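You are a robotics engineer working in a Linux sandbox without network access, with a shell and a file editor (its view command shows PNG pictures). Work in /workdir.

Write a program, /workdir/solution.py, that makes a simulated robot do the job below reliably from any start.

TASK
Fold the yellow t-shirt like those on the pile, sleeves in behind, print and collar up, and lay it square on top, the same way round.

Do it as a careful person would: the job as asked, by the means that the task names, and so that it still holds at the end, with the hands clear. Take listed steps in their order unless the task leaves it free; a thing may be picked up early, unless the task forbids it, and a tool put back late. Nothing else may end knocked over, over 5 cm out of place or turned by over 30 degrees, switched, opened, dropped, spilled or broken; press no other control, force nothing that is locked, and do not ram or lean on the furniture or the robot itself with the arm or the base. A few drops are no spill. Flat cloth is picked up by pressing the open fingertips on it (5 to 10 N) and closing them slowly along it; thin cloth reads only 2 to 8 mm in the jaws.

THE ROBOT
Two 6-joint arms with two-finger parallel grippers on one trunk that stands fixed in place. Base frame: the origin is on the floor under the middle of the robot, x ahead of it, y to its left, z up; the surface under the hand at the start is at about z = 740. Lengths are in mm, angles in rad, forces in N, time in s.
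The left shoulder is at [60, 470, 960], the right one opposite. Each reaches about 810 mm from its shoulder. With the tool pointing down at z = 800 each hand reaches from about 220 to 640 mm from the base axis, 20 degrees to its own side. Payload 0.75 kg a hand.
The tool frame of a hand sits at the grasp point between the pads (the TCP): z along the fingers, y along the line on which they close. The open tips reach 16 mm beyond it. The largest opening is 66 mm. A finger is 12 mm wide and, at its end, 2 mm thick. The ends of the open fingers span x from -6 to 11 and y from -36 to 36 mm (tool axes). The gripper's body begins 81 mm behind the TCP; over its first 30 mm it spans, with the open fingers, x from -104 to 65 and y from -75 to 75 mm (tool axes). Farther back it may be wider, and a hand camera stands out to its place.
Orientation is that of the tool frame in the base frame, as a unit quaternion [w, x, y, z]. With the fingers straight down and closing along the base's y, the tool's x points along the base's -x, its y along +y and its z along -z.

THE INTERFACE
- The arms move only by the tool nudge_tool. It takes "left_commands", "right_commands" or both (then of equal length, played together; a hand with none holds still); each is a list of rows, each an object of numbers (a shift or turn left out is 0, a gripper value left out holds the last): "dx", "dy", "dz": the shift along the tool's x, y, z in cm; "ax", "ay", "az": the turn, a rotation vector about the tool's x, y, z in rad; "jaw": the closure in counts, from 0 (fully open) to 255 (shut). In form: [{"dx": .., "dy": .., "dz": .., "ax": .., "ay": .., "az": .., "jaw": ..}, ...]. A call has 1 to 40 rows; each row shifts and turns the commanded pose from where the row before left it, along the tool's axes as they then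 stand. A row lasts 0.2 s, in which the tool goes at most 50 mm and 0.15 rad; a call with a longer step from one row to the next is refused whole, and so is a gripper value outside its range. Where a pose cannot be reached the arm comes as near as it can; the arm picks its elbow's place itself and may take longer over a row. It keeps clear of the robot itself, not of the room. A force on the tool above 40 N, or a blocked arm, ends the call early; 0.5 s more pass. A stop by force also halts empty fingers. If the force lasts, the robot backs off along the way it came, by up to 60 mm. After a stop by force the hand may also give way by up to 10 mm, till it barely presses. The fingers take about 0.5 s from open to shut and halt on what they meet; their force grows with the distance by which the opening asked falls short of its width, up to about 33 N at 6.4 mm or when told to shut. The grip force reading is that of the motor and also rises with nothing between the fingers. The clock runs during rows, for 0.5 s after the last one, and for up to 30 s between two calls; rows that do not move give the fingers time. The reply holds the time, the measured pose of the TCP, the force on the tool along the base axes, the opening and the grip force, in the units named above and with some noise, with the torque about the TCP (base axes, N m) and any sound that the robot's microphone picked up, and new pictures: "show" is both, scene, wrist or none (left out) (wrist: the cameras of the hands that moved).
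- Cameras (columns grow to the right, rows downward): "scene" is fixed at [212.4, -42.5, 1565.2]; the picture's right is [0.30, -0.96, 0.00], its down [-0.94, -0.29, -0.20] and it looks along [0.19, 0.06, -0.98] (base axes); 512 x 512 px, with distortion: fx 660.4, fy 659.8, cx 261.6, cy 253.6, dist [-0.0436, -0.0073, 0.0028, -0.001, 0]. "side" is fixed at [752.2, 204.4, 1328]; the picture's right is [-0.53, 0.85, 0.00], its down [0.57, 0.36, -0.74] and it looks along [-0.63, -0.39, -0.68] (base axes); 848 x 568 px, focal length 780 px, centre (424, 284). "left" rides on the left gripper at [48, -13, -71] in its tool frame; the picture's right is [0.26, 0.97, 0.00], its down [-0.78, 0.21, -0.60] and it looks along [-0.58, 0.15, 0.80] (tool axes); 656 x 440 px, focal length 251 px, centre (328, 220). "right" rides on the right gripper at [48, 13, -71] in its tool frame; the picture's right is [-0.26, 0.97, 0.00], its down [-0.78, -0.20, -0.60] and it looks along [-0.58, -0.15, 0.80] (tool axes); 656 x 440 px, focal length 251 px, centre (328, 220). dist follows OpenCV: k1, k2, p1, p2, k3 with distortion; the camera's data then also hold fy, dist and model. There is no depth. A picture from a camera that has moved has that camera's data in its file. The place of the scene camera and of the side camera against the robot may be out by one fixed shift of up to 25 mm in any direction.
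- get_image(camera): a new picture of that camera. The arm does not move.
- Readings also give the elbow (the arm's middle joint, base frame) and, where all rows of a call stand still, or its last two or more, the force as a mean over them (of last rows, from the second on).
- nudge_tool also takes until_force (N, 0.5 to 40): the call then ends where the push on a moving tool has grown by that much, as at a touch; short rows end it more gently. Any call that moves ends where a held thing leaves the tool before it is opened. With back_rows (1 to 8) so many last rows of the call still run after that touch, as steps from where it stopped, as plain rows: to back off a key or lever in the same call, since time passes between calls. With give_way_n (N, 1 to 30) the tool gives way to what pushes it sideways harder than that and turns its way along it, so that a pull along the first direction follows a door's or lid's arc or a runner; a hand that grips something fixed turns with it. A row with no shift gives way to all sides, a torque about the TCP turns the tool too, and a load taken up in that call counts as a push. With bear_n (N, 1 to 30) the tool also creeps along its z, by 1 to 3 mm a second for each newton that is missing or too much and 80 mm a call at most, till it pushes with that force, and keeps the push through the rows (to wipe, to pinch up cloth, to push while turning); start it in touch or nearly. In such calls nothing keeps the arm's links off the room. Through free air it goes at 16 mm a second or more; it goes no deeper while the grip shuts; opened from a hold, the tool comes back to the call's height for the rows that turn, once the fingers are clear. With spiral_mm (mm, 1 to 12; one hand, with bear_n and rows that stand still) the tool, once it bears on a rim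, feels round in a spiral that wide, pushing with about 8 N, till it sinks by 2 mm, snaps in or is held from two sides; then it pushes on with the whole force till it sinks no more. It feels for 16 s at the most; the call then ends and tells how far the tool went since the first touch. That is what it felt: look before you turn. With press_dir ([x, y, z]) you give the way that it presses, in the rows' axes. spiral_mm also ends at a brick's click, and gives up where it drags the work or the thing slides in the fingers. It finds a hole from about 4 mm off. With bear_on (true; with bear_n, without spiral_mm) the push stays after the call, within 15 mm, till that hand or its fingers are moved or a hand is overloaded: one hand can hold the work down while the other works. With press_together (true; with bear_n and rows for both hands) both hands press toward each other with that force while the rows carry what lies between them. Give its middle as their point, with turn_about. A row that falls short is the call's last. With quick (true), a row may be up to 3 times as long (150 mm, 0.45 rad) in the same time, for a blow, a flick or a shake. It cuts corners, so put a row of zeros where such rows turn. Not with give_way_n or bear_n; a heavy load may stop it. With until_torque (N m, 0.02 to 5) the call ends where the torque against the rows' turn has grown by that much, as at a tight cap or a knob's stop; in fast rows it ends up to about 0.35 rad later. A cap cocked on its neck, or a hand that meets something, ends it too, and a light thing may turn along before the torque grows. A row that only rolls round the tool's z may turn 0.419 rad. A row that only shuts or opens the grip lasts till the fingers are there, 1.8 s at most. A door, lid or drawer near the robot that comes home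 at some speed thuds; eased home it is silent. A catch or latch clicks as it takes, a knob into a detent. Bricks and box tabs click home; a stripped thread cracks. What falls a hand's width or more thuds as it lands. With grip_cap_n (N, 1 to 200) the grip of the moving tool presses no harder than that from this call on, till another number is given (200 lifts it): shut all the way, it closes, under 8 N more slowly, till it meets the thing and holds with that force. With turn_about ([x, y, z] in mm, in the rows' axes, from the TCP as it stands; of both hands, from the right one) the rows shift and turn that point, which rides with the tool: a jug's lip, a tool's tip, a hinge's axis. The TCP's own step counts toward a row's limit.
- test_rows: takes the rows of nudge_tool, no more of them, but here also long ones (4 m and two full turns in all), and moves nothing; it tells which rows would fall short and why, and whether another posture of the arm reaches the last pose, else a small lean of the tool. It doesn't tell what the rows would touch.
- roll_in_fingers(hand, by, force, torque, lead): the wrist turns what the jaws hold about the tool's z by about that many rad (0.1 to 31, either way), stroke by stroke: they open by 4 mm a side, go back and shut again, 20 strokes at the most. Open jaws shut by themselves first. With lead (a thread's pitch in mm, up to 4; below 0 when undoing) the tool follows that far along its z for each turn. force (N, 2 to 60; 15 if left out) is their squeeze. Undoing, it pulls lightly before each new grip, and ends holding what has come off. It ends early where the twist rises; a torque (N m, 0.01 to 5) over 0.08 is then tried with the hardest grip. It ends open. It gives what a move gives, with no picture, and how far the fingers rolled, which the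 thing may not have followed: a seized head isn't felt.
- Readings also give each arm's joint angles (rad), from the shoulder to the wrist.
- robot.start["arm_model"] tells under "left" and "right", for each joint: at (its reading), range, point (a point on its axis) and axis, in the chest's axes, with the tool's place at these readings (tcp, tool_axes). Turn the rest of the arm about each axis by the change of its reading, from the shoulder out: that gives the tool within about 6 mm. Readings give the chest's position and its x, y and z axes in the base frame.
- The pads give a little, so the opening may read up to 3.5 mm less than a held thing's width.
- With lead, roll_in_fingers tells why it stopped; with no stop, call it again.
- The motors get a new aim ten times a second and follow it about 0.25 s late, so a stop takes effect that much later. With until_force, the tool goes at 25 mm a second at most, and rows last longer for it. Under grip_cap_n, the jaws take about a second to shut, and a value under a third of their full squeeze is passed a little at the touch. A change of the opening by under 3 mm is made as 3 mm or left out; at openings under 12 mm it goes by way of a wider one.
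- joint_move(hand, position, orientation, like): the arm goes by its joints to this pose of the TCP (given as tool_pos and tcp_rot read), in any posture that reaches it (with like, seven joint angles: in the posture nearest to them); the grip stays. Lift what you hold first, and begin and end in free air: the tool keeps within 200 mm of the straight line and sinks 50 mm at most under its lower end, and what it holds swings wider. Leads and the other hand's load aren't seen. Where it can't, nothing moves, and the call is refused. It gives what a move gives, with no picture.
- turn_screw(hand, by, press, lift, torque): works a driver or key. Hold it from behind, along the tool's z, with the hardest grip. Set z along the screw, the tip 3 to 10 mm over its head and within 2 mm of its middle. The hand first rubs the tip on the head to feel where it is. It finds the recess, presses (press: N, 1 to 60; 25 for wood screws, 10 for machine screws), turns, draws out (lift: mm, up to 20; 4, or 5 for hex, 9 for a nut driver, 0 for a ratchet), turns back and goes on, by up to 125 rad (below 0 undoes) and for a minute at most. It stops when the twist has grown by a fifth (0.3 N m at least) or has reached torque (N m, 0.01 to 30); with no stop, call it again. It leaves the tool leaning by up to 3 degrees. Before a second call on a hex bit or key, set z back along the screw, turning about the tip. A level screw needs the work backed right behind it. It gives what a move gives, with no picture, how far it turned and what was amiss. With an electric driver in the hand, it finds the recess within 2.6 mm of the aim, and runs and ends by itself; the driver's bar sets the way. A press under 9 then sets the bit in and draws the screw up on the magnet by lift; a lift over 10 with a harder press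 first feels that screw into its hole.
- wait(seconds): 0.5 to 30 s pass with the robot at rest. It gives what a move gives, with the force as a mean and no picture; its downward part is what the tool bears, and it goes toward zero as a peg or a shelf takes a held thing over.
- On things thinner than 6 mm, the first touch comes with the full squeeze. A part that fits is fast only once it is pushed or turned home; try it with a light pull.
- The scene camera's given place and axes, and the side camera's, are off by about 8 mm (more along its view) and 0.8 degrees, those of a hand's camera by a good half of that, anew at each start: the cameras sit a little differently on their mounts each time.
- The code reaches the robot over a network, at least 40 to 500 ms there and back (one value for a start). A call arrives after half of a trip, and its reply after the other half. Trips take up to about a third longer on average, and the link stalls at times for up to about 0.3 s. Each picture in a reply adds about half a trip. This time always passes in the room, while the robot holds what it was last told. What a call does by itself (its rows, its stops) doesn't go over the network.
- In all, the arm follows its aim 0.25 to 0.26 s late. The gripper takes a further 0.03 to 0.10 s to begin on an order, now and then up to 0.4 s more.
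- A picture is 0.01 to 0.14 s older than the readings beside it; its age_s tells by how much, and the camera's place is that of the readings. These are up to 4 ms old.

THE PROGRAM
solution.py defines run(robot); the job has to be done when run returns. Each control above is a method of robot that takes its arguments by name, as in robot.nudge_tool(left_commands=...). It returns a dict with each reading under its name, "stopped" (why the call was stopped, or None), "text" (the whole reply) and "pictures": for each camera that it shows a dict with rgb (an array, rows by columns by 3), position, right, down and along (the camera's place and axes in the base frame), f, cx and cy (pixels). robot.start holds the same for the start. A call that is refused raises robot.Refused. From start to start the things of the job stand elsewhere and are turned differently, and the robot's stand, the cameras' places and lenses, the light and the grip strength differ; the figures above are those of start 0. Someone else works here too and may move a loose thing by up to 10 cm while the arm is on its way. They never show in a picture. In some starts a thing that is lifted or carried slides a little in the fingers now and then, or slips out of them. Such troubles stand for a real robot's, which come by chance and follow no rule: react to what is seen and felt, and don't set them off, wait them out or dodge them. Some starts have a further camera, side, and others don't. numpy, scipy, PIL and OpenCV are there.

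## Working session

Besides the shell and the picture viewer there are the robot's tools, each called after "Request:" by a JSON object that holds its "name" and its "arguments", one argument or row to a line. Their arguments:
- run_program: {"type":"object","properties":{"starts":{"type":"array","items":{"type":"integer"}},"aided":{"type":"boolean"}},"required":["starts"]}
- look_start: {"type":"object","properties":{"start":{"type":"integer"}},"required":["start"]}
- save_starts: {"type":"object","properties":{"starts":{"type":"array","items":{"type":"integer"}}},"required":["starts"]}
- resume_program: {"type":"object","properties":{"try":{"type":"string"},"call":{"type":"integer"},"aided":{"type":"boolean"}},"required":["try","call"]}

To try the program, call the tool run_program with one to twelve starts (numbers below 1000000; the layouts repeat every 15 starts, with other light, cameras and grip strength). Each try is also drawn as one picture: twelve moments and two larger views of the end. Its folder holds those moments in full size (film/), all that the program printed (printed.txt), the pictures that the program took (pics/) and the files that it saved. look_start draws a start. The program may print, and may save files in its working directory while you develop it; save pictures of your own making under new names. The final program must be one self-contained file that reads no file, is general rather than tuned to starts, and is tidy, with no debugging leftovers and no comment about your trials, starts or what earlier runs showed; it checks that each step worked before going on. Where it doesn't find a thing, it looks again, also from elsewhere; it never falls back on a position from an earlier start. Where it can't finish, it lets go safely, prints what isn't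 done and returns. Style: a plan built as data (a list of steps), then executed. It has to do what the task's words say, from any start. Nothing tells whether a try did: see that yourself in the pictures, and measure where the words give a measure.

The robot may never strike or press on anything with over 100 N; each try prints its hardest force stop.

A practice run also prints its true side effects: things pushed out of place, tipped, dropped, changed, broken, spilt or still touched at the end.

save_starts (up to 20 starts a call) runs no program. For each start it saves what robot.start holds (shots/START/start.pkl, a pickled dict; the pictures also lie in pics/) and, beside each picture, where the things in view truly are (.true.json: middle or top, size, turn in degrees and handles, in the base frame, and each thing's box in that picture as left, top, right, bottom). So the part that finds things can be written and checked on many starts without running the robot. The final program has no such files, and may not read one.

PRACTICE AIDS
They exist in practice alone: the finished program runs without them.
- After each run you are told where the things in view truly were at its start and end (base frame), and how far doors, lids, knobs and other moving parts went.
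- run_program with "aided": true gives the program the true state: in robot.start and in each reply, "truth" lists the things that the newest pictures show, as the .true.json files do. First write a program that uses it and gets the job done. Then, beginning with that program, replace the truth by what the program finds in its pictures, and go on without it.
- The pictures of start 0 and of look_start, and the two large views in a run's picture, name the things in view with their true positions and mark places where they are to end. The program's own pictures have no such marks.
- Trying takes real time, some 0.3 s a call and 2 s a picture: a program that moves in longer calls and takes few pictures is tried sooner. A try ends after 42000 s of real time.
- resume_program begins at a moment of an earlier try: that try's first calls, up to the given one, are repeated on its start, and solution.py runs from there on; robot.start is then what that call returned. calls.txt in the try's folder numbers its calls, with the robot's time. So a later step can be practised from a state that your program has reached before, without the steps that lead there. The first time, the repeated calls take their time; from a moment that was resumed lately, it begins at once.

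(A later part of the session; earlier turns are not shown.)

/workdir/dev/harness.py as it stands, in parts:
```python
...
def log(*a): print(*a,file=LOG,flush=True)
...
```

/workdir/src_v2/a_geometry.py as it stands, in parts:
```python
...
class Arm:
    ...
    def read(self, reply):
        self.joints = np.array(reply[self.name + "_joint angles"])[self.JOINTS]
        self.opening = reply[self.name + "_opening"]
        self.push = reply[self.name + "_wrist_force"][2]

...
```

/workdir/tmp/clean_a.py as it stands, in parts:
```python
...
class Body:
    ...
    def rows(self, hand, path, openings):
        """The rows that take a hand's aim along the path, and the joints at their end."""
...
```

Request:
{"name": "run_program", "arguments": {
  "starts": [420,421,422,423,424,425,426,427,428,429,430,431],
  "aided": true
}}

```text
start 420: the program ran to its end; ended at 554 s after 366 calls; force stops 0; side effects: none; picture: runs/039_start420/film.png
truly, at the start (base frame, mm): yellow t-shirt middle [450.0, 47.0, 742.0], its own corners (two of the hem, then the upper outer ends) [[217.0, -118.0, 742.0], [220.0, 215.0, 742.0], [567.0, 298.0, 743.0], [563.0, -207.0, 743.0]], the middle of its top edge [653.0, 45.0, 742.0], 100% lying open; folded yellow t-shirt middle [393.0, -441.0, 792.0], turned -79.0 degrees
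truly, at the end (base frame, mm): yellow t-shirt middle [392.0, -432.0, 817.0], its own corners (two of the hem, then the upper outer ends) [[490.0, -361.0, 810.0], [511.0, -428.0, 790.0], [414.0, -395.0, 824.0], [416.0, -471.0, 815.0]], the middle of its top edge [498.0, -403.0, 823.0], 26% lying open; folded yellow t-shirt middle [393.0, -441.0, 792.0], turned -79.0 degrees; folded yellow t-shirt middle [405.0, -435.0, 771.0], turned -78.0 degrees; folded yellow t-shirt middle [398.0, -431.0, 750.0], turned -81.0 degrees

start 421: the program ran to its end; ended at 516 s after 371 calls; force stops 0; side effects: none; picture: runs/039_start421/film.png
truly, at the start (base frame, mm): yellow t-shirt middle [427.0, -38.0, 742.0], its own corners (two of the hem, then the upper outer ends) [[200.0, -210.0, 742.0], [192.0, 123.0, 742.0], [536.0, 217.0, 743.0], [548.0, -288.0, 743.0]], the middle of its top edge [630.0, -33.0, 742.0], 100% lying open; folded yellow t-shirt middle [373.0, -454.0, 792.0], turned -113.0 degrees; folded yellow t-shirt middle [380.0, -459.0, 771.0], turned -112.0 degrees; folded yellow t-shirt middle [376.0, -449.0, 750.0], turned -114.0 degrees
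truly, at the end (base frame, mm): yellow t-shirt middle [362.0, -447.0, 816.0], its own corners (two of the hem, then the upper outer ends) [[479.0, -435.0, 811.0], [441.0, -563.0, 803.0], [396.0, -418.0, 831.0], [366.0, -496.0, 819.0]], the middle of its top edge [463.0, -478.0, 804.0], 28% lying open; folded yellow t-shirt middle [373.0, -454.0, 792.0], turned -113.0 degrees; folded yellow t-shirt middle [380.0, -459.0, 771.0], turned -112.0 degrees; folded yellow t-shirt middle [376.0, -449.0, 750.0], turned -114.0 degrees
differs 2

start 422: the program ran to its end; ended at 505 s after 361 calls; force stops 0; side effects: none; picture: runs/039_start422/film.png
truly, at the start (base frame, mm): yellow t-shirt middle [441.0, -34.0, 742.0], its own corners (two of the hem, then the upper outer ends) [[199.0, -184.0, 742.0], [221.0, 148.0, 742.0], [573.0, 210.0, 743.0], [538.0, -293.0, 743.0]], the middle of its top edge [643.0, -47.0, 742.0], 100% lying open; folded yellow t-shirt middle [368.0, -488.0, 792.0], turned -88.0 degrees; folded yellow t-shirt middle [380.0, -488.0, 771.0], turned -87.0 degrees; folded yellow t-shirt middle [373.0, -484.0, 750.0], turned -89.0 degrees
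truly, at the end (base frame, mm): yellow t-shirt middle [365.0, -486.0, 816.0], its own corners (two of the hem, then the upper outer ends) [[470.0, -437.0, 819.0], [481.0, -508.0, 810.0], [387.0, -452.0, 830.0], [391.0, -532.0, 813.0]], the middle of its top edge [469.0, -470.0, 805.0], 27% lying open; folded yellow t-shirt middle [367.0, -488.0, 792.0], turned -88.0 degrees; folded yellow t-shirt middle [380.0, -488.0, 771.0], turned -87.0 degrees; folded yellow t-shirt middle [373.0, -484.0, 750.0], turned -89.0 degrees

start 423: the program ran to its end; ended at 586 s after 359 calls; force stops 0; side effects: none; picture: runs/039_start423/film.png
truly, at the start (base frame, mm): yellow t-shirt middle [462.0, 154.0, 742.0], its own corners (two of the hem, then the upper outer ends) [[279.0, -65.0, 742.0], [196.0, 257.0, 742.0], [510.0, 426.0, 743.0], [636.0, -62.0, 743.0]], the middle of its top edge [658.0, 204.0, 742.0], 100% lying open; folded yellow t-shirt middle [412.0, -341.0, 792.0], turned -100.0 degrees; folded yellow t-shirt middle [421.0, -351.0, 771.0], turned -99.0 degrees; folded yellow t-shirt middle [416.0, -345.0, 750.0], turned -101.0 degrees
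truly, at the end (base frame, mm): yellow t-shirt middle [417.0, -336.0, 818.0], its own corners (two of the hem, then the upper outer ends) [[541.0, -324.0, 804.0], [476.0, -332.0, 810.0], [440.0, -305.0, 829.0], [428.0, -386.0, 815.0]], the middle of its top edge [504.0, -355.0, 806.0], 25% lying open; folded yellow t-shirt middle [412.0, -341.0, 792.0], turned -100.0 degrees; folded yellow t-shirt middle [421.0, -351.0, 771.0], turned -99.0 degrees; folded yellow t-shirt middle [416.0, -345.0, 750.0], turned -101.0 degrees

start 424: the program ran to its end; ended at 577 s after 361 calls; force stops 0; side effects: none; picture: runs/039_start424/film.png
truly, at the start (base frame, mm): yellow t-shirt middle [470.0, 106.0, 742.0], its own corners (two of the hem, then the upper outer ends) [[233.0, -53.0, 742.0], [244.0, 280.0, 742.0], [593.0, 354.0, 743.0], [577.0, -150.0, 743.0]], the middle of its top edge [673.0, 99.0, 742.0], 100% lying open; folded yellow t-shirt middle [351.0, -304.0, 792.0], turned -88.0 degrees; folded yellow t-shirt middle [364.0, -303.0, 771.0], turned -87.0 degrees; folded yellow t-shirt middle [357.0, -300.0, 750.0], turned -89.0 degrees
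truly, at the end (base frame, mm): yellow t-shirt middle [348.0, -305.0, 817.0], its own corners (two of the hem, then the upper outer ends) [[465.0, -264.0, 811.0], [468.0, -330.0, 813.0], [366.0, -262.0, 832.0], [366.0, -350.0, 815.0]], the middle of its top edge [451.0, -318.0, 835.0], 25% lying open; folded yellow t-shirt middle [351.0, -304.0, 792.0], turned -88.0 degrees; folded yellow t-shirt middle [364.0, -303.0, 771.0], turned -87.0 degrees; folded yellow t-shirt middle [357.0, -300.0, 750.0], turned -89.0 degrees

start 425: the program ran to its end; ended at 567 s after 372 calls; force stops 0; side effects: none; picture: runs/039_start425/film.png
truly, at the start (base frame, mm): yellow t-shirt middle [414.0, -38.0, 742.0], its own corners (two of the hem, then the upper outer ends) [[180.0, -201.0, 742.0], [185.0, 132.0, 742.0], [533.0, 212.0, 743.0], [525.0, -292.0, 743.0]], the middle of its top edge [617.0, -42.0, 742.0], 100% lying open; folded yellow t-shirt middle [323.0, -476.0, 792.0], turned -89.0 degrees; folded yellow t-shirt middle [336.0, -476.0, 771.0], turned -88.0 degrees; folded yellow t-shirt middle [328.0, -472.0, 750.0], turned -90.0 degrees
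truly, at the end (base frame, mm): yellow t-shirt middle [319.0, -470.0, 819.0], its own corners (two of the hem, then the upper outer ends) [[407.0, -450.0, 807.0], [399.0, -468.0, 805.0], [317.0, -418.0, 819.0], [343.0, -511.0, 819.0]], the middle of its top edge [429.0, -469.0, 825.0], 24% lying open; folded yellow t-shirt middle [323.0, -476.0, 792.0], turned -89.0 degrees; folded yellow t-shirt middle [336.0, -476.0, 771.0], turned -88.0 degrees; folded yellow t-shirt middle [328.0, -472.0, 750.0], turned -90.0 degrees
differs 2

start 426: the program ran to its end; ended at 633 s after 377 calls; force stops 0; side effects: none; picture: runs/039_start426/film.png
truly, at the start (base frame, mm): yellow t-shirt middle [427.0, -68.0, 742.0], its own corners (two of the hem, then the upper outer ends) [[196.0, -235.0, 742.0], [195.0, 98.0, 742.0], [542.0, 184.0, 743.0], [542.0, -320.0, 743.0]], the middle of its top edge [630.0, -68.0, 742.0], 100% lying open; folded yellow t-shirt middle [437.0, -528.0, 792.0], turned -115.0 degrees; folded yellow t-shirt middle [443.0, -531.0, 771.0], turned -114.0 degrees; folded yellow t-shirt middle [440.0, -522.0, 750.0], turned -117.0 degrees
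truly, at the end (base frame, mm): yellow t-shirt middle [441.0, -536.0, 819.0], its own corners (two of the hem, then the upper outer ends) [[528.0, -555.0, 807.0], [518.0, -623.0, 802.0], [474.0, -534.0, 834.0], [442.0, -584.0, 831.0]], the middle of its top edge [535.0, -591.0, 837.0], 24% lying open; folded yellow t-shirt middle [436.0, -528.0, 792.0], turned -115.0 degrees; folded yellow t-shirt middle [443.0, -531.0, 771.0], turned -114.0 degrees; folded yellow t-shirt middle [440.0, -522.0, 750.0], turned -117.0 degrees
Gave up: the step's check keeps failing. Not done: leave it neat, with no crease in the print.

start 427: the program ran to its end; ended at 516 s after 361 calls; force stops 0; side effects: none; picture: runs/039_start427/film.png
truly, at the start (base frame, mm): yellow t-shirt middle [436.0, 70.0, 742.0], its own corners (two of the hem, then the upper outer ends) [[205.0, -97.0, 742.0], [204.0, 236.0, 742.0], [550.0, 323.0, 743.0], [552.0, -182.0, 743.0]], the middle of its top edge [639.0, 70.0, 742.0], 100% lying open; folded yellow t-shirt middle [334.0, -373.0, 792.0], turned -111.0 degrees; folded yellow t-shirt middle [342.0, -379.0, 771.0], turned -110.0 degrees; folded yellow t-shirt middle [337.0, -370.0, 750.0], turned -113.0 degrees
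truly, at the end (base frame, mm): yellow t-shirt middle [336.0, -371.0, 817.0], its own corners (two of the hem, then the upper outer ends) [[474.0, -359.0, 811.0], [440.0, -425.0, 824.0], [366.0, -342.0, 825.0], [340.0, -412.0, 821.0]], the middle of its top edge [431.0, -406.0, 819.0], 25% lying open; folded yellow t-shirt middle [334.0, -373.0, 792.0], turned -111.0 degrees; folded yellow t-shirt middle [342.0, -379.0, 771.0], turned -110.0 degrees; folded yellow t-shirt middle [337.0, -370.0, 750.0], turned -113.0 degrees

start 428: the program ran to its end; ended at 562 s after 398 calls; force stops 0; side effects: none; picture: runs/039_start428/film.png
truly, at the start (base frame, mm): yellow t-shirt middle [439.0, 106.0, 742.0], its own corners (two of the hem, then the upper outer ends) [[205.0, -57.0, 742.0], [211.0, 276.0, 742.0], [559.0, 356.0, 743.0], [549.0, -149.0, 743.0]], the middle of its top edge [642.0, 102.0, 742.0], 100% lying open; folded yellow t-shirt middle [465.0, -332.0, 792.0], turned -69.0 degrees; folded yellow t-shirt middle [476.0, -333.0, 771.0], turned -68.0 degrees; folded yellow t-shirt middle [469.0, -328.0, 750.0], turned -70.0 degrees
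truly, at the end (base frame, mm): yellow t-shirt middle [456.0, -331.0, 817.0], its own corners (two of the hem, then the upper outer ends) [[542.0, -228.0, 802.0], [571.0, -342.0, 804.0], [464.0, -291.0, 820.0], [492.0, -359.0, 819.0]], the middle of its top edge [551.0, -294.0, 814.0], 26% lying open; folded yellow t-shirt middle [465.0, -333.0, 792.0], turned -69.0 degrees; folded yellow t-shirt middle [476.0, -333.0, 771.0], turned -68.0 degrees; folded yellow t-shirt middle [469.0, -328.0, 750.0], turned -70.0 degrees

start 429: the program ran to its end; ended at 570 s after 378 calls; force stops 0; side effects: none; picture: runs/039_start429/film.png
truly, at the start (base frame, mm): yellow t-shirt middle [429.0, 23.0, 742.0], its own corners (two of the hem, then the upper outer ends) [[181.0, -117.0, 742.0], [217.0, 214.0, 742.0], [569.0, 261.0, 742.0], [515.0, -240.0, 743.0]], the middle of its top edge [631.0, 1.0, 742.0], 100% lying open; folded yellow t-shirt middle [339.0, -400.0, 792.0], turned -69.0 degrees; folded yellow t-shirt middle [350.0, -401.0, 771.0], turned -68.0 degrees; folded yellow t-shirt middle [342.0, -396.0, 750.0], turned -70.0 degrees
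truly, at the end (base frame, mm): yellow t-shirt middle [339.0, -405.0, 816.0], its own corners (two of the hem, then the upper outer ends) [[438.0, -324.0, 803.0], [477.0, -421.0, 801.0], [351.0, -373.0, 836.0], [365.0, -438.0, 813.0]], the middle of its top edge [431.0, -368.0, 804.0], 26% lying open; folded yellow t-shirt middle [339.0, -400.0, 792.0], turned -69.0 degrees; folded yellow t-shirt middle [350.0, -401.0, 771.0], turned -68.0 degrees; folded yellow t-shirt middle [342.0, -396.0, 750.0], turned -70.0 degrees
differs 2

start 430: the program ran to its end; ended at 522 s after 360 calls; force stops 0; side effects: none; picture: runs/039_start430/film.png
truly, at the start (base frame, mm): yellow t-shirt middle [447.0, 139.0, 742.0], its own corners (two of the hem, then the upper outer ends) [[228.0, -43.0, 742.0], [204.0, 289.0, 742.0], [543.0, 399.0, 743.0], [580.0, -104.0, 743.0]], the middle of its top edge [649.0, 154.0, 742.0], 100% lying open; folded yellow t-shirt middle [399.0, -294.0, 792.0], turned -95.0 degrees; folded yellow t-shirt middle [409.0, -300.0, 771.0], turned -94.0 degrees; folded yellow t-shirt middle [403.0, -296.0, 750.0], turned -96.0 degrees
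truly, at the end (base frame, mm): yellow t-shirt middle [399.0, -298.0, 816.0], its own corners (two of the hem, then the upper outer ends) [[519.0, -246.0, 809.0], [518.0, -335.0, 797.0], [429.0, -264.0, 832.0], [417.0, -341.0, 820.0]], the middle of its top edge [506.0, -313.0, 813.0], 26% lying open; folded yellow t-shirt middle [399.0, -294.0, 792.0], turned -95.0 degrees; folded yellow t-shirt middle [409.0, -300.0, 771.0], turned -94.0 degrees; folded yellow t-shirt middle [403.0, -296.0, 750.0], turned -96.0 degrees

start 431: the program ran to its end; ended at 572 s after 382 calls; force stops 0; side effects: none; picture: runs/039_start431/film.png
truly, at the start (base frame, mm): yellow t-shirt middle [459.0, 93.0, 742.0], its own corners (two of the hem, then the upper outer ends) [[229.0, -75.0, 742.0], [227.0, 258.0, 742.0], [572.0, 346.0, 743.0], [576.0, -159.0, 743.0]], the middle of its top edge [662.0, 94.0, 742.0], 100% lying open; folded yellow t-shirt middle [421.0, -396.0, 792.0], turned -105.0 degrees; folded yellow t-shirt middle [430.0, -405.0, 771.0], turned -103.0 degrees; folded yellow t-shirt middle [425.0, -396.0, 750.0], turned -106.0 degrees
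truly, at the end (base frame, mm): yellow t-shirt middle [430.0, -390.0, 817.0], its own corners (two of the hem, then the upper outer ends) [[557.0, -344.0, 808.0], [539.0, -436.0, 783.0], [455.0, -366.0, 817.0], [436.0, -432.0, 813.0]], the middle of its top edge [535.0, -401.0, 836.0], 25% lying open; folded yellow t-shirt middle [421.0, -396.0, 792.0], turned -105.0 degrees; folded yellow t-shirt middle [430.0, -405.0, 771.0], turned -103.0 degrees; folded yellow t-shirt middle [425.0, -396.0, 750.0], turned -106.0 degrees
differs 2
Gave up: the step's check keeps failing. Not done: leave it neat, with no crease in the print.
```

```bash
cd /workdir; python3 - <<'E'
import cv2,glob,numpy as np
W=190; rows=[]
for d in sorted(glob.glob('runs/039_*')):
    ims=[]
    for t in ['eyea','eyesnap','eyeb','eyel10','end','mid']:
        f=sorted(glob.glob(f'{d}/s*_{t}.jpg'))
        if t in('eyea','eyel10'): continue
        im=cv2.imread(f[-1]) if f else np.zeros((400,600,3),np.uint8)
        im=im[110:410,170:470] if 'eye' in t else im[35:-35,35:-35]
        im=cv2.resize(im,(W,W),interpolation=cv2.INTER_AREA); cv2.putText(im,d[-3:]+t,(3,13),0,.45,(255,255,255),1); ims.append(im)
    rows.append(np.hstack(ims))
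cv2.imwrite('tmp/m.png',np.vstack([np.hstack(rows[k:k+2]) for k in range(0,12,2)]))
E
```

```text
(no output)
```

View /workdir/tmp/m.png

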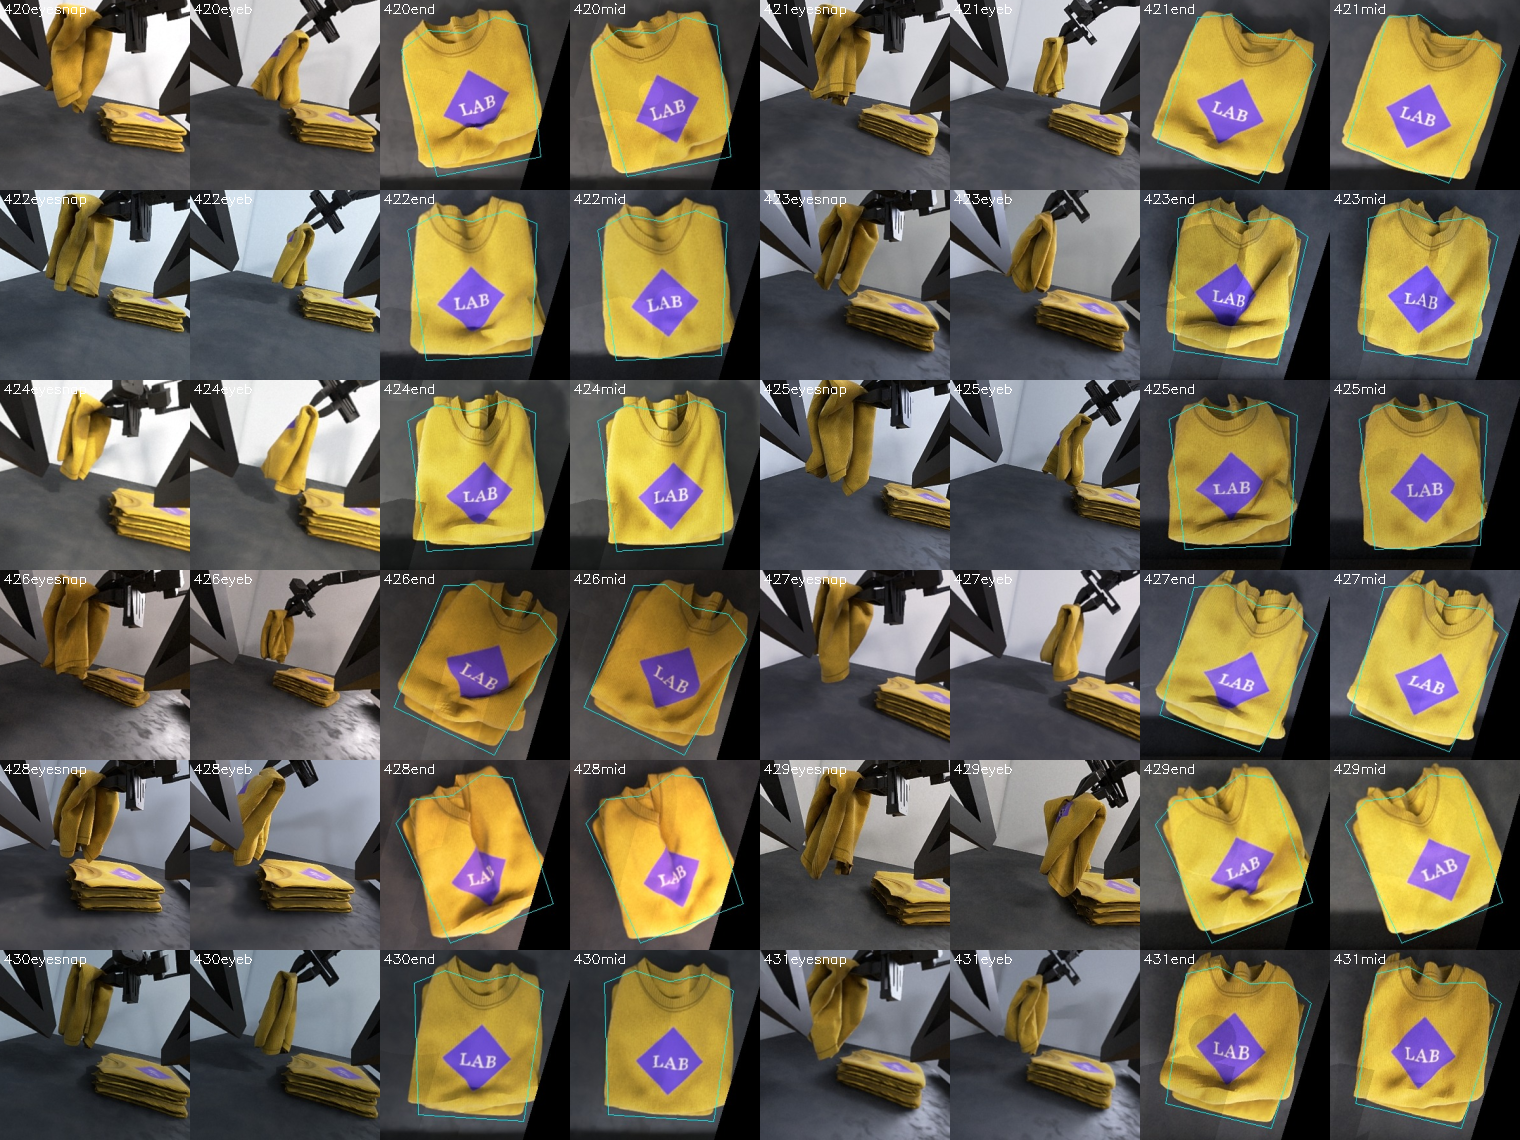

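```bash
cd /workdir; cat dev/fin.py | head -50; cat dev/sheet.py; ls -d runs/03[0-6]* | cut -c6-8 | uniq -c; python3 dev/sheet.py 034 mid 6 250
```

```text
"""fin.py run tags: truth in the pile's frame"""
import re,sys,glob
for d in sorted(glob.glob(f'/workdir/runs/{sys.argv[1]}_start*'),key=lambda d:int(d.split('start')[-1])):
    L=open(d+'/log.txt').read().split('\n'); o=[]
    for t in sys.argv[2].split(','):
        l=[l for l in L if l.startswith(f'TRUTH {t} ')]
        if l: l=l[-1]; P=eval(l[l.index('} [[')+2:]); f=lambda p:'%d,%d,%d'%tuple(p); o.append(f"{t} {re.search(r'top_z.: (\d+)',l)[1]} h {f(P[0])} {f(P[1])} n {f(P[4])}")
    print(d.split('start')[-1],' | '.join(o))
"""sheet.py run 'tag:crop,...' starts -> rows=tags, cols=starts"""
import sys,glob,cv2,numpy as np
def get(run,s,tag,w,crop=None):
    f=sorted(glob.glob(f'/workdir/runs/{run}_start{s}/s*_{tag}.jpg'))
    im=cv2.imread(f[-1]) if f else None
    if im is None: return None
    if crop: H,W=im.shape[:2]; im=im[int(crop[1]*H):int(crop[3]*H),int(crop[0]*W):int(crop[2]*W)]
    im=cv2.resize(im,(w,int(w*im.shape[0]/im.shape[1])),interpolation=cv2.INTER_AREA); cv2.putText(im,f'{s}:{tag}',(3,13),0,.45,(255,255,255),1); return im
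CROP={'foldA':(.1,.05,.9,.75),'foldB':(.03,.25,.97,.75),'back':(.25,.03,.75,.97),'half':(.24,.22,.76,.78),'turned':(.1,.05,.9,.95),'end':(.08,.08,.92,.92),'end2':(.08,.08,.92,.92),'neat':(.08,.08,.92,.92),'mid':(.08,.08,.92,.92),'brushed':(.08,.08,.92,.92)}
run,tags,n,w=sys.argv[1],sys.argv[2].split(','),int(sys.argv[3]),int(sys.argv[4]); starts=sys.argv[5:] or sorted((d.split('start')[-1] for d in glob.glob(f'/workdir/runs/{run}_start*')),key=int)
rows=[]
for tag in tags:
    crop=CROP.get(tag)
    if ':' in tag: tag,*crop=tag.split(':'); crop=list(map(float,crop))
    ims=[get(run,s,tag,w,crop) for s in starts]; ok=[i for i in ims if i is not None]; h=max(i.shape[0] for i in ok)
    ims=[np.zeros((h,w,3),np.uint8) if i is None else np.pad(i,((0,h-i.shape[0]),(0,0),(0,0))) for i in ims]
    while len(ims)%n: ims.append(ims[0]*0)
    rows+=[np.hstack(ims[k:k+n]) for k in range(0,len(ims),n)]
cv2.imwrite('/workdir/tmp/m.png',np.vstack(rows))
      1 030
     12 031
     12 032
     12 033
     12 034
     12 035
     12 036
```

View /workdir/tmp/m.png

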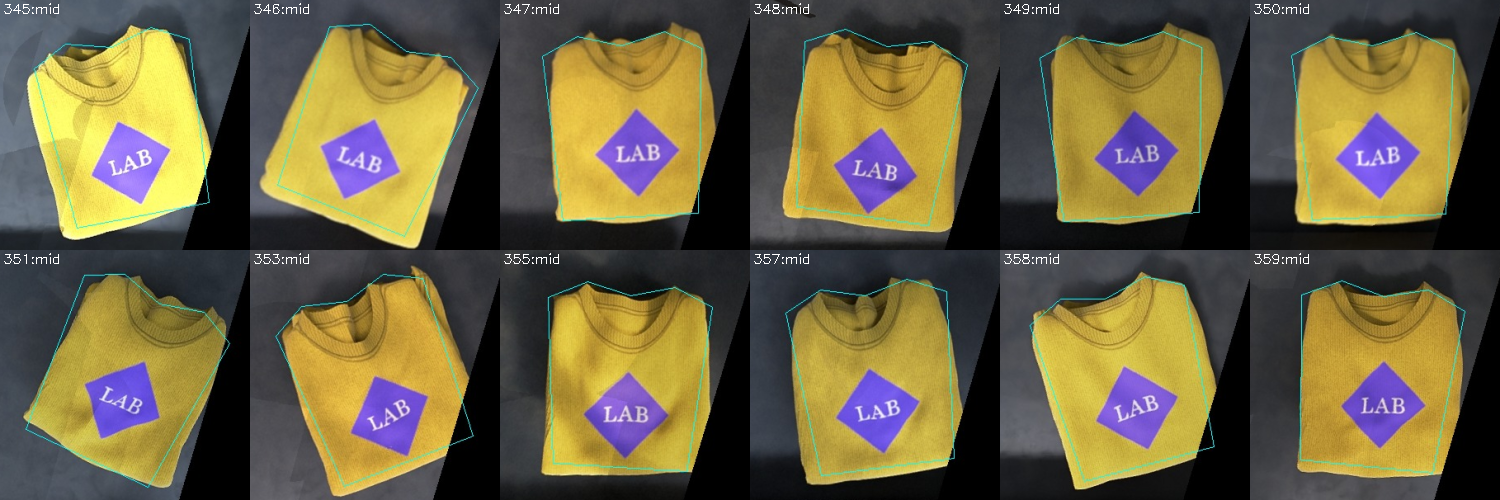

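```bash
cd /workdir; ls runs/034_start345 | grep -v "^s[0-9]"; for r in 032_start$(ls runs | grep ^032 | head -1 | sed s/.*start//) 033_start$(ls runs | grep ^033 | head -1 | sed s/.*start//) 034_start345; do f=$(ls runs/$r/*.py 2>/dev/null | head -1); echo == $r $f; done; f=$(ls runs/034_start345/*.py | head -1); sed '/======== dev harness/,$d' $f | diff - tmp/clean_a.py; cat dev/v33.py dev/v32.py | head -40
```

```text
calls.txt
end.pkl
film
film.png
half.pkl
log.txt
mid.pkl
pics
printed.txt
solution.py
== 032_start315 runs/032_start315/solution.py
== 033_start330 runs/033_start330/solution.py
== 034_start345 runs/034_start345/solution.py
794c794
< AIM_OFF = (19, 5)  # laying it down draws the shirt back and to the right, so it is aimed off by this much
---
> AIM_OFF = (24, 6)  # laying it down draws the shirt back and to the right, so it is aimed off by this much
944c944,945
<         """Pinch the cloth at the grips; a hand that misses it tries again farther in."""
---
>         """Pinch the cloth at the grips. A hand that misses it tries again farther in, and then
>         goes by the map for its place along the edge."""
952a954
>             at_corner = False
1221c1223
<     except Trouble as trouble:
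---
>     except Exception as trouble:  # whatever it is, the hands still have to let go
VARIANTS={}
def setup(v):
    global GOES
def _st(j,r,*a):
    box,top,_=j.pile; pano(j.body,'mid',box,top); tlog(j.body,'mid',box.frame)
wrapm(Job,'brush',None,lambda j,r:(pano(j.body,'brushed',j.pile.box,j.pile.top),tlog(j.body,'brushed',j.pile.box.frame)))
wrapm(Job,'stretch',None,lambda j,r,places:places is TO_FOLD and _st(j,r))
PLAN[-1]=PLAN[-1]._replace(check=lambda j:(log('NEAT?',Job.is_neat(j),j.print_shown()),True)[1])
VARIANTS={k:dict(kind=i%3,beyond=30 if i%2 else 38) for i,k in enumerate([3,13,0,1,2,4,6,7,8,10,11,12,5,9])}
def stretch(self,hand,point,way):
    arm=self.arms[hand]; slide=0
    if way-JOB[0].pile.box.frame.yaw>120: slide=18
    self.dip(hand,arm.eased(pose(point,point[2],arm.yaw_near(point,way+90))))
    self.play({hand:[shifted(self.aim(hand),unit(way)*slide*min(k/5,1)) for k in range(1,7)]},[29,38,47,56,OPEN,OPEN]); self.shift([hand],z=60)
Body.stretch=stretch
def setup(v):
    global BEYOND
    BEYOND=v.get('beyond',30)
    if v.get('kind'): STRETCHES[0]=(58,0,180)
    if v.get('kind')==2: STRETCHES.extend([(52,50,150),(52,-50,210)])
```

```bash
cd /workdir; python3 - <<'E'
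import cv2,glob,numpy as np
W=128; rows=[]
for r in ['031','032','033','034','035']:
    ims=[]
    for d in sorted(glob.glob(f'runs/{r}_*')):
        f=sorted(glob.glob(f'{d}/s*_end.jpg')); im=cv2.imread(f[-1]) if f else np.zeros((360,360,3),np.uint8)
        im=cv2.resize(im[35:-35,35:-35],(W,W),interpolation=cv2.INTER_AREA); cv2.putText(im,r[1:]+':'+d[-3:],(3,123),0,.4,(255,255,255),1); ims.append(im)
    rows.append(np.hstack(ims))
cv2.imwrite('tmp/m.png',np.vstack(rows))
E
```

```text
(no output)
```

View /workdir/tmp/m.png

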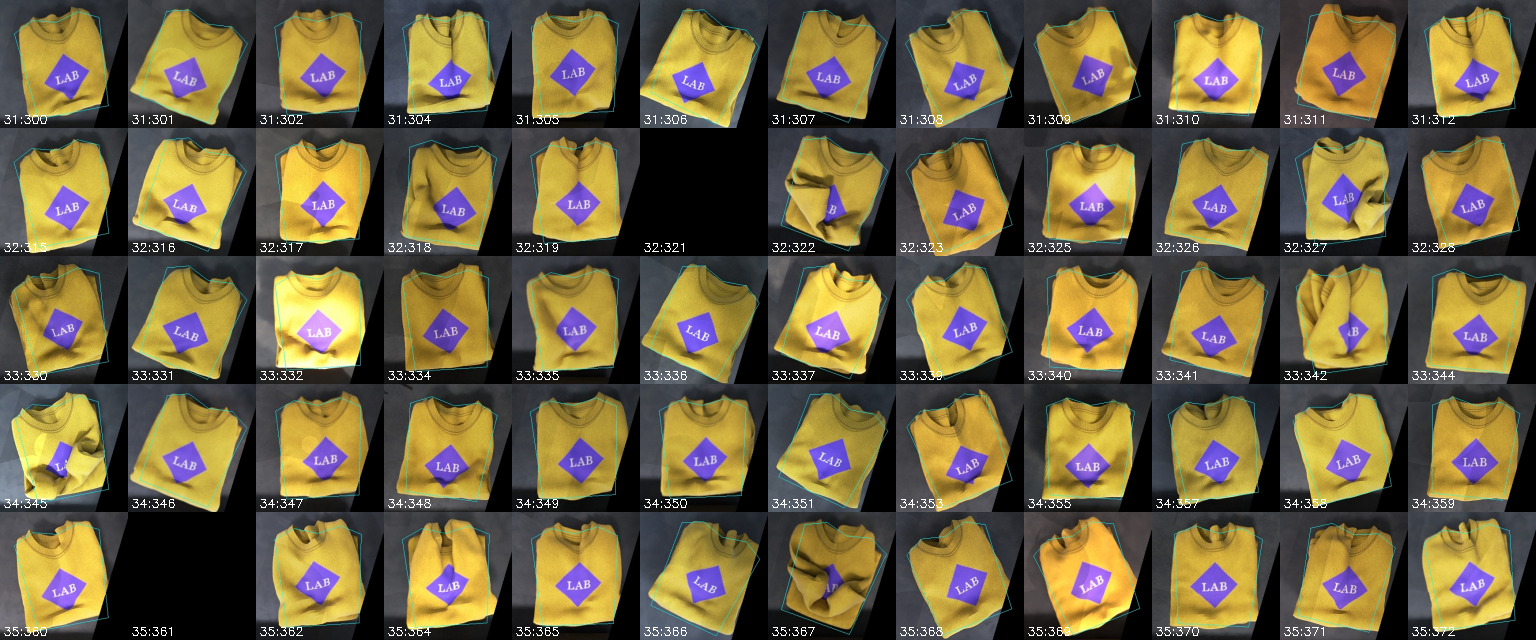

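```bash
cd /workdir; for r in 031_start300 032_start315 033_start330 034_start345 035_start360; do echo == $r; grep -n "^AIM_OFF\|^BEYOND\|beyond = \|slope = \|hanging + 25, hanging + 25\|linspace((-\|fold = Grip\|^VARIANTS" runs/$r/solution.py | cut -c1-210; done; for d in runs/031* runs/032*; do echo $d $(head -1 $d/log.txt); done | cut -c6-100
```

```text
== 031_start300
783:AIM_OFF = (18, 5)  # laying it down draws the shirt back and to the right, so it is aimed off by this much
784:BEYOND = 30
820:    beyond = min(BEYOND, room)
821:    slope = np.linspace((hanging + 19, hanging - 22), (10 - beyond, 20), 13)
822:    return [(hanging + 25, hanging + 25), (hanging + 25, hanging + 5), *slope, (5 - beyond, 17),
823:            *np.linspace((-beyond, 15), (0, 14), 4), (0, 14)]
1081:        fold = Grip(packet.frame.world((0, -6)), packet.frame.yaw, 6, OPEN, 10, -90, scoop=24)
1306:VARIANTS={k:dict(op=40 if i%2 else 32,beyond=30 if i%4<2 else 20) for i,k in enumerate([0,1,2,4,5,6,7,8,9,10,11,12,13,3])}
== 032_start315
784:BEYOND = 30
821:    beyond = min(BEYOND, room)
822:    slope = np.linspace((hanging + 19, hanging - 22), (10 - beyond, 20), 13)
823:    return [(hanging + 25, hanging + 25), (hanging + 25, hanging + 5), *slope, (5 - beyond, 17),
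824:            *np.linspace((-beyond, 15), (0, 14), 4), (0, 14)]
1083:        fold = Grip(packet.frame.origin, packet.frame.yaw, 6, OPEN, 10, -90, scoop=24)
1312:VARIANTS={k:dict(kind=i%3,beyond=30 if i%2 else 38) for i,k in enumerate([3,13,0,1,2,4,6,7,8,10,11,12,5,9])}
== 033_start330
830:    beyond = min(32, room)
831:    slope = np.linspace((hanging + 19, hanging - 22), (10 - beyond, 20), 13)
832:    return [(hanging + 25, hanging + 25), (hanging + 25, hanging + 5), *slope, (5 - beyond, 17),
833:            *np.linspace((-beyond, 15), (0, 14), 4), (0, 14)]
1101:        fold = Grip(packet.frame.origin, packet.frame.yaw, 6, OPEN, 10, -90, scoop=24)
1338:VARIANTS={}
== 034_start345
794:AIM_OFF = (19, 5)  # laying it down draws the shirt back and to the right, so it is aimed off by this much
832:    beyond = min(32, room)
833:    slope = np.linspace((hanging + 19, hanging - 22), (10 - beyond, 20), 13)
834:    return [(hanging + 25, hanging + 25), (hanging + 25, hanging + 5), *slope, (5 - beyond, 17),
835:            *np.linspace((-beyond, 15), (0, 14), 4), (0, 14)]
1103:        fold = Grip(packet.frame.world((0, -7)), packet.frame.yaw, 6, OPEN, 10, -90, scoop=24)
1343:VARIANTS={}
== 035_start360
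794:AIM_OFF = (26, 7)  # laying it down draws the shirt back and to the right, so it is aimed off by this much
832:    beyond = min(32, room)
833:    slope = np.linspace((hanging + 19, hanging - 22), (10 - beyond, 20), 13)
834:    return [(hanging + 25, hanging + 25), (hanging + 25, hanging + 5), *slope, (5 - beyond, 17),
835:            *np.linspace((-beyond, 15), (0, 14), 4), (0, 14)]
1103:        fold = Grip(packet.frame.world((0, -7)), packet.frame.yaw, 6, OPEN, 10, -90, scoop=24)
1343:VARIANTS={k:dict(taper=13 if i%2 else 7) for i,k in enumerate([0,1,2,4,5,6,7,8,9,10,11,12,13,3])}
031_start300 0 {'op': 32, 'beyond': 30}
031_start301 1 {'op': 40, 'beyond': 30}
031_start302 2 {'op': 32, 'beyond': 20}
031_start304 4 {'op': 40, 'beyond': 20}
031_start305 5 {'op': 32, 'beyond': 30}
031_start306 6 {'op': 40, 'beyond': 30}
031_start307 7 {'op': 32, 'beyond': 20}
031_start308 8 {'op': 40, 'beyond': 20}
031_start309 9 {'op': 32, 'beyond': 30}
031_start310 10 {'op': 40, 'beyond': 30}
031_start311 11 {'op': 32, 'beyond': 20}
031_start312 12 {'op': 40, 'beyond': 20}
032_start315 0 {'kind': 2, 'beyond': 38}
032_start316 1 {'kind': 0, 'beyond': 30}
032_start317 2 {'kind': 1, 'beyond': 38}
032_start318 3 {'kind': 0, 'beyond': 38}
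032_start319 4 {'kind': 2, 'beyond': 30}
032_start321 6 {'kind': 0, 'beyond': 38}
032_start322 7 {'kind': 1, 'beyond': 30}
032_start323 8 {'kind': 2, 'beyond': 38}
032_start325 10 {'kind': 0, 'beyond': 30}
032_start326 11 {'kind': 1, 'beyond': 38}
032_start327 12 {'kind': 2, 'beyond': 30}
032_start328 13 {'kind': 1, 'beyond': 30}
```

```bash
cd /workdir; grep -h "(18, \|(19, \|(20, \|AIM_OFF =\|AIM_OFF," runs/032_start315/solution.py runs/033_start330/solution.py | grep -i "aim\|18, 5" | cut -c1-160; for r in 031 032 034 035; do python3 dev/fin.py $r end; done | awk '{print}' | cut -c1-70 | paste - - ; grep -h "^room" runs/039*/log.txt | cut -c6-8 | tr '\n' ' '; cat dev/cor.py | head -30
```

```text
300 end 848 h 207,33,814 205,-22,809 n 222,3,820	301 end 850 h 203,37,807 195,-40,809 n 203,-5,807
302 end 847 h 212,39,817 183,-48,818 n 219,2,840	304 end 857 h 215,43,816 214,-49,814 n 201,-12,830
305 end 864 h 202,67,811 181,-19,812 n 220,6,804	306 end 850 h 209,63,809 210,-59,817 n 198,10,821
307 end 846 h 201,63,814 208,-12,812 n 206,17,807	308 end 848 h 211,42,807 220,-44,817 n 196,-2,806
309 end 846 h 210,51,811 190,-36,814 n 205,0,810	310 end 847 h 219,51,807 214,-28,820 n 211,1,804
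311 end 845 h 211,65,796 189,-79,806 n 213,-1,804	312 end 850 h 210,46,816 215,-6,811 n 206,4,819
315 end 851 h 176,24,817 188,-49,811 n 209,5,815	316 end 857 h 182,45,811 197,-10,815 n 198,9,811
317 end 852 h 215,31,812 191,-56,808 n 205,-2,804	318 end 852 h 193,48,810 179,-25,816 n 195,-13,804
319 end 849 h 219,4,804 194,-30,814 n 203,-15,804	321 
322 end 863 h 196,68,807 198,-30,810 n 210,3,804	323 end 843 h 192,34,816 185,-4,814 n 204,8,836
325 end 855 h 195,37,805 211,-47,813 n 217,-8,819	326 end 843 h 196,71,804 193,-76,815 n 204,-10,804
327 end 872 h 208,5,816 200,-30,811 n 197,-2,804	328 end 855 h 208,44,808 210,-55,811 n 217,16,805
345 end 876 h 206,59,806 211,-11,809 n 209,21,805	346 end 847 h 192,56,809 183,-41,808 n 200,3,804
347 end 851 h 210,49,810 213,-43,812 n 214,-6,804	348 end 866 h 200,27,807 207,-42,812 n 199,-6,811
349 end 850 h 216,61,806 215,-71,812 n 211,-8,804	350 end 857 h 209,38,810 208,-98,773 n 212,0,804
351 end 844 h 212,28,807 207,-33,812 n 220,-5,816	353 end 859 h 207,36,815 209,-92,815 n 198,-8,824
355 end 849 h 208,48,811 221,-58,810 n 208,4,811	357 end 855 h 194,29,811 183,-56,823 n 201,11,811
358 end 846 h 216,81,811 211,-42,817 n 206,5,804	359 end 844 h 201,78,808 200,-33,812 n 211,4,804
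360 end 850 h 218,51,809 216,-37,817 n 208,5,804	361 
362 end 848 h 200,43,807 199,-24,809 n 212,23,808	364 end 850 h 180,27,805 180,-1,806 n 204,3,804
365 end 841 h 188,33,811 197,-57,810 n 214,-13,804	366 end 852 h 194,19,809 189,-22,813 n 222,-2,822
367 end 875 h 188,41,807 216,-6,814 n 216,21,812	368 end 844 h 192,57,804 191,-28,813 n 207,12,807
369 end 849 h 183,20,807 175,-49,813 n 215,10,824	370 end 844 h 197,52,813 192,-25,812 n 223,18,821
371 end 844 h 175,39,807 188,-37,811 n 207,7,804	372 end 846 h 186,42,806 186,-7,810 n 217,12,823
119 108 95. 175 130 46. 169 94. 213 83. 172 170 """cor.py run tag: the true outline corners of the shirt against those of the pile's top shirt"""
import sys,glob,pickle,numpy as np
for d in sorted(glob.glob(f'/workdir/runs/{sys.argv[1]}_start*')):
  o=''
  for tag in sys.argv[2].split(','):
    try: T=pickle.load(open(d+f'/{tag}.pkl','rb'))['truth']
    except FileNotFoundError: continue
    s=[t for t in T if t['name']=='yellow t-shirt'][0]; p=max((t for t in T if t['name'].startswith('folded')),key=lambda t:t['centre'][2]); a=np.radians(p['yaw']+90)
    C=np.array(s['corners']); L=(C[:,:2]-p['centre'][:2])@np.array([[np.cos(a),-np.sin(a)],[np.sin(a),np.cos(a)]]); k=np.lexsort((L[:,1]<0,L[:,0]>0))
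    o+=f" | {tag} {s['top_z']:.0f} "+' '.join('%+d,%+d,%d'%(*(np.abs(L[i])-(114.5,94.5)),C[i,2]) for i in k)
  print(d.split('start')[-1],o)
```

```bash
cd /workdir; cat > dev/turn.py <<'E'
"""turn.py tag runs: the print's turn and offset against the pile (from the top view and the logged truth)"""
import sys,glob,re,cv2,numpy as np
S={}; exec(open('/workdir/src/a_geometry.py').read()+open('/workdir/src/b_vision.py').read(),S)
for r in sys.argv[2:]:
    o=[]
    for d in sorted(glob.glob(f'/workdir/runs/{r}_start*')):
        f=sorted(glob.glob(f'{d}/s*_{sys.argv[1]}.jpg'))
        if not f: continue
        L=open(d+'/log.txt').read(); yaw=float(re.findall(r'\npile \[.*?\] (\S+)',L)[-1]); P=[eval(l[10:]) for l in L.split('\n') if l.startswith('PILETRUTH') and len(l)>14][-1]; ty=max(P,key=lambda p:p[0][2])[1]+90
        m=S['cloth_masks'](cv2.imread(f[-1])[:,:,::-1])[1]; c=max(cv2.findContours(m,0,1)[0],key=cv2.contourArea); m[:]=0; cv2.fillPoly(m,[cv2.convexHull(c)],1); y,x=np.nonzero(m); z=(180-y)+1j*(180-x); z0=z.mean()
        a=np.degrees(np.angle(((z-z0)**4).sum()))/4; uv=z0*np.exp(-1j*np.radians(yaw)); o.append((S['wrap'](a-ty,90),yaw-ty,uv.real,uv.imag))
    o=np.array(o); print(r,'turn',o[:,0].round().astype(int),'mean',o.mean(0).round(1),'sd',o.std(0).round(1))
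E
python3 dev/turn.py end 031 032 033 034 035 039;  python3 dev/turn.py mid 033 034 035 039; grep -h "^bite" runs/039*/log.txt | awk '{printf "%.0f,%.0f ",$2,$3}'
```

```text
031 turn [2 0 5 6 5 3 8 6 4 3 2 8] mean [  4.4   1.  -32.6  -0.4] sd [2.4 0.7 8.  4.3]
032 turn [ 2  7  1  0 -1 15  6  0  2  2  3] mean [  3.3   1.1 -30.8  -3. ] sd [4.4 0.9 7.1 8. ]
033 turn [  7   2   3   8   4   0   3  -4  -3   2 -10   0] mean [  0.9   1.2 -27.6  -1.3] sd [4.7 0.7 5.7 6.4]
034 turn [-18   5   1   3   2   2  -2   5   5   6   2   5] mean [  1.4   1.1 -32.4  -2.1] sd [6.1 1.  6.2 6.2]
035 turn [ 4  9  5  0 -6  7  7  5  6  5  6] mean [  4.3   1.1 -19.6  -1. ] sd [3.9 0.7 5.2 5.5]
039 turn [ 7  4  4  3  0  2 -2  1 -2  1  1  9] mean [  2.3   1.  -19.3  -0.5] sd [3.3 0.8 7.8 6.7]
033 turn [ 9  2  1  6  8 -1  2 -5 -5  3 -6 -1] mean [  1.    1.2 -36.3  -2.1] sd [4.8 0.7 6.9 9. ]
034 turn [ 5  4  0  2  2  2 -3  5  3  4  2  6] mean [  2.8   1.1 -41.2  -4.1] sd [2.4 1.  7.5 5.7]
035 turn [ 4 10  5  0 -5  8  8  4  5  4  6] mean [  4.5   1.1 -26.2  -0.5] sd [4.  0.7 6.8 6.2]
039 turn [ 6  5  3  3 -1  4 -3  1 -1  0  2 10] mean [  2.5   1.  -24.5  -4.1] sd [3.4 0.8 7.1 6.5]
51,-0 43,-1 49,-1 51,-3 50,-2 47,-1 53,-2 49,-0 53,-1 48,-2 51,1 47,-4 
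```

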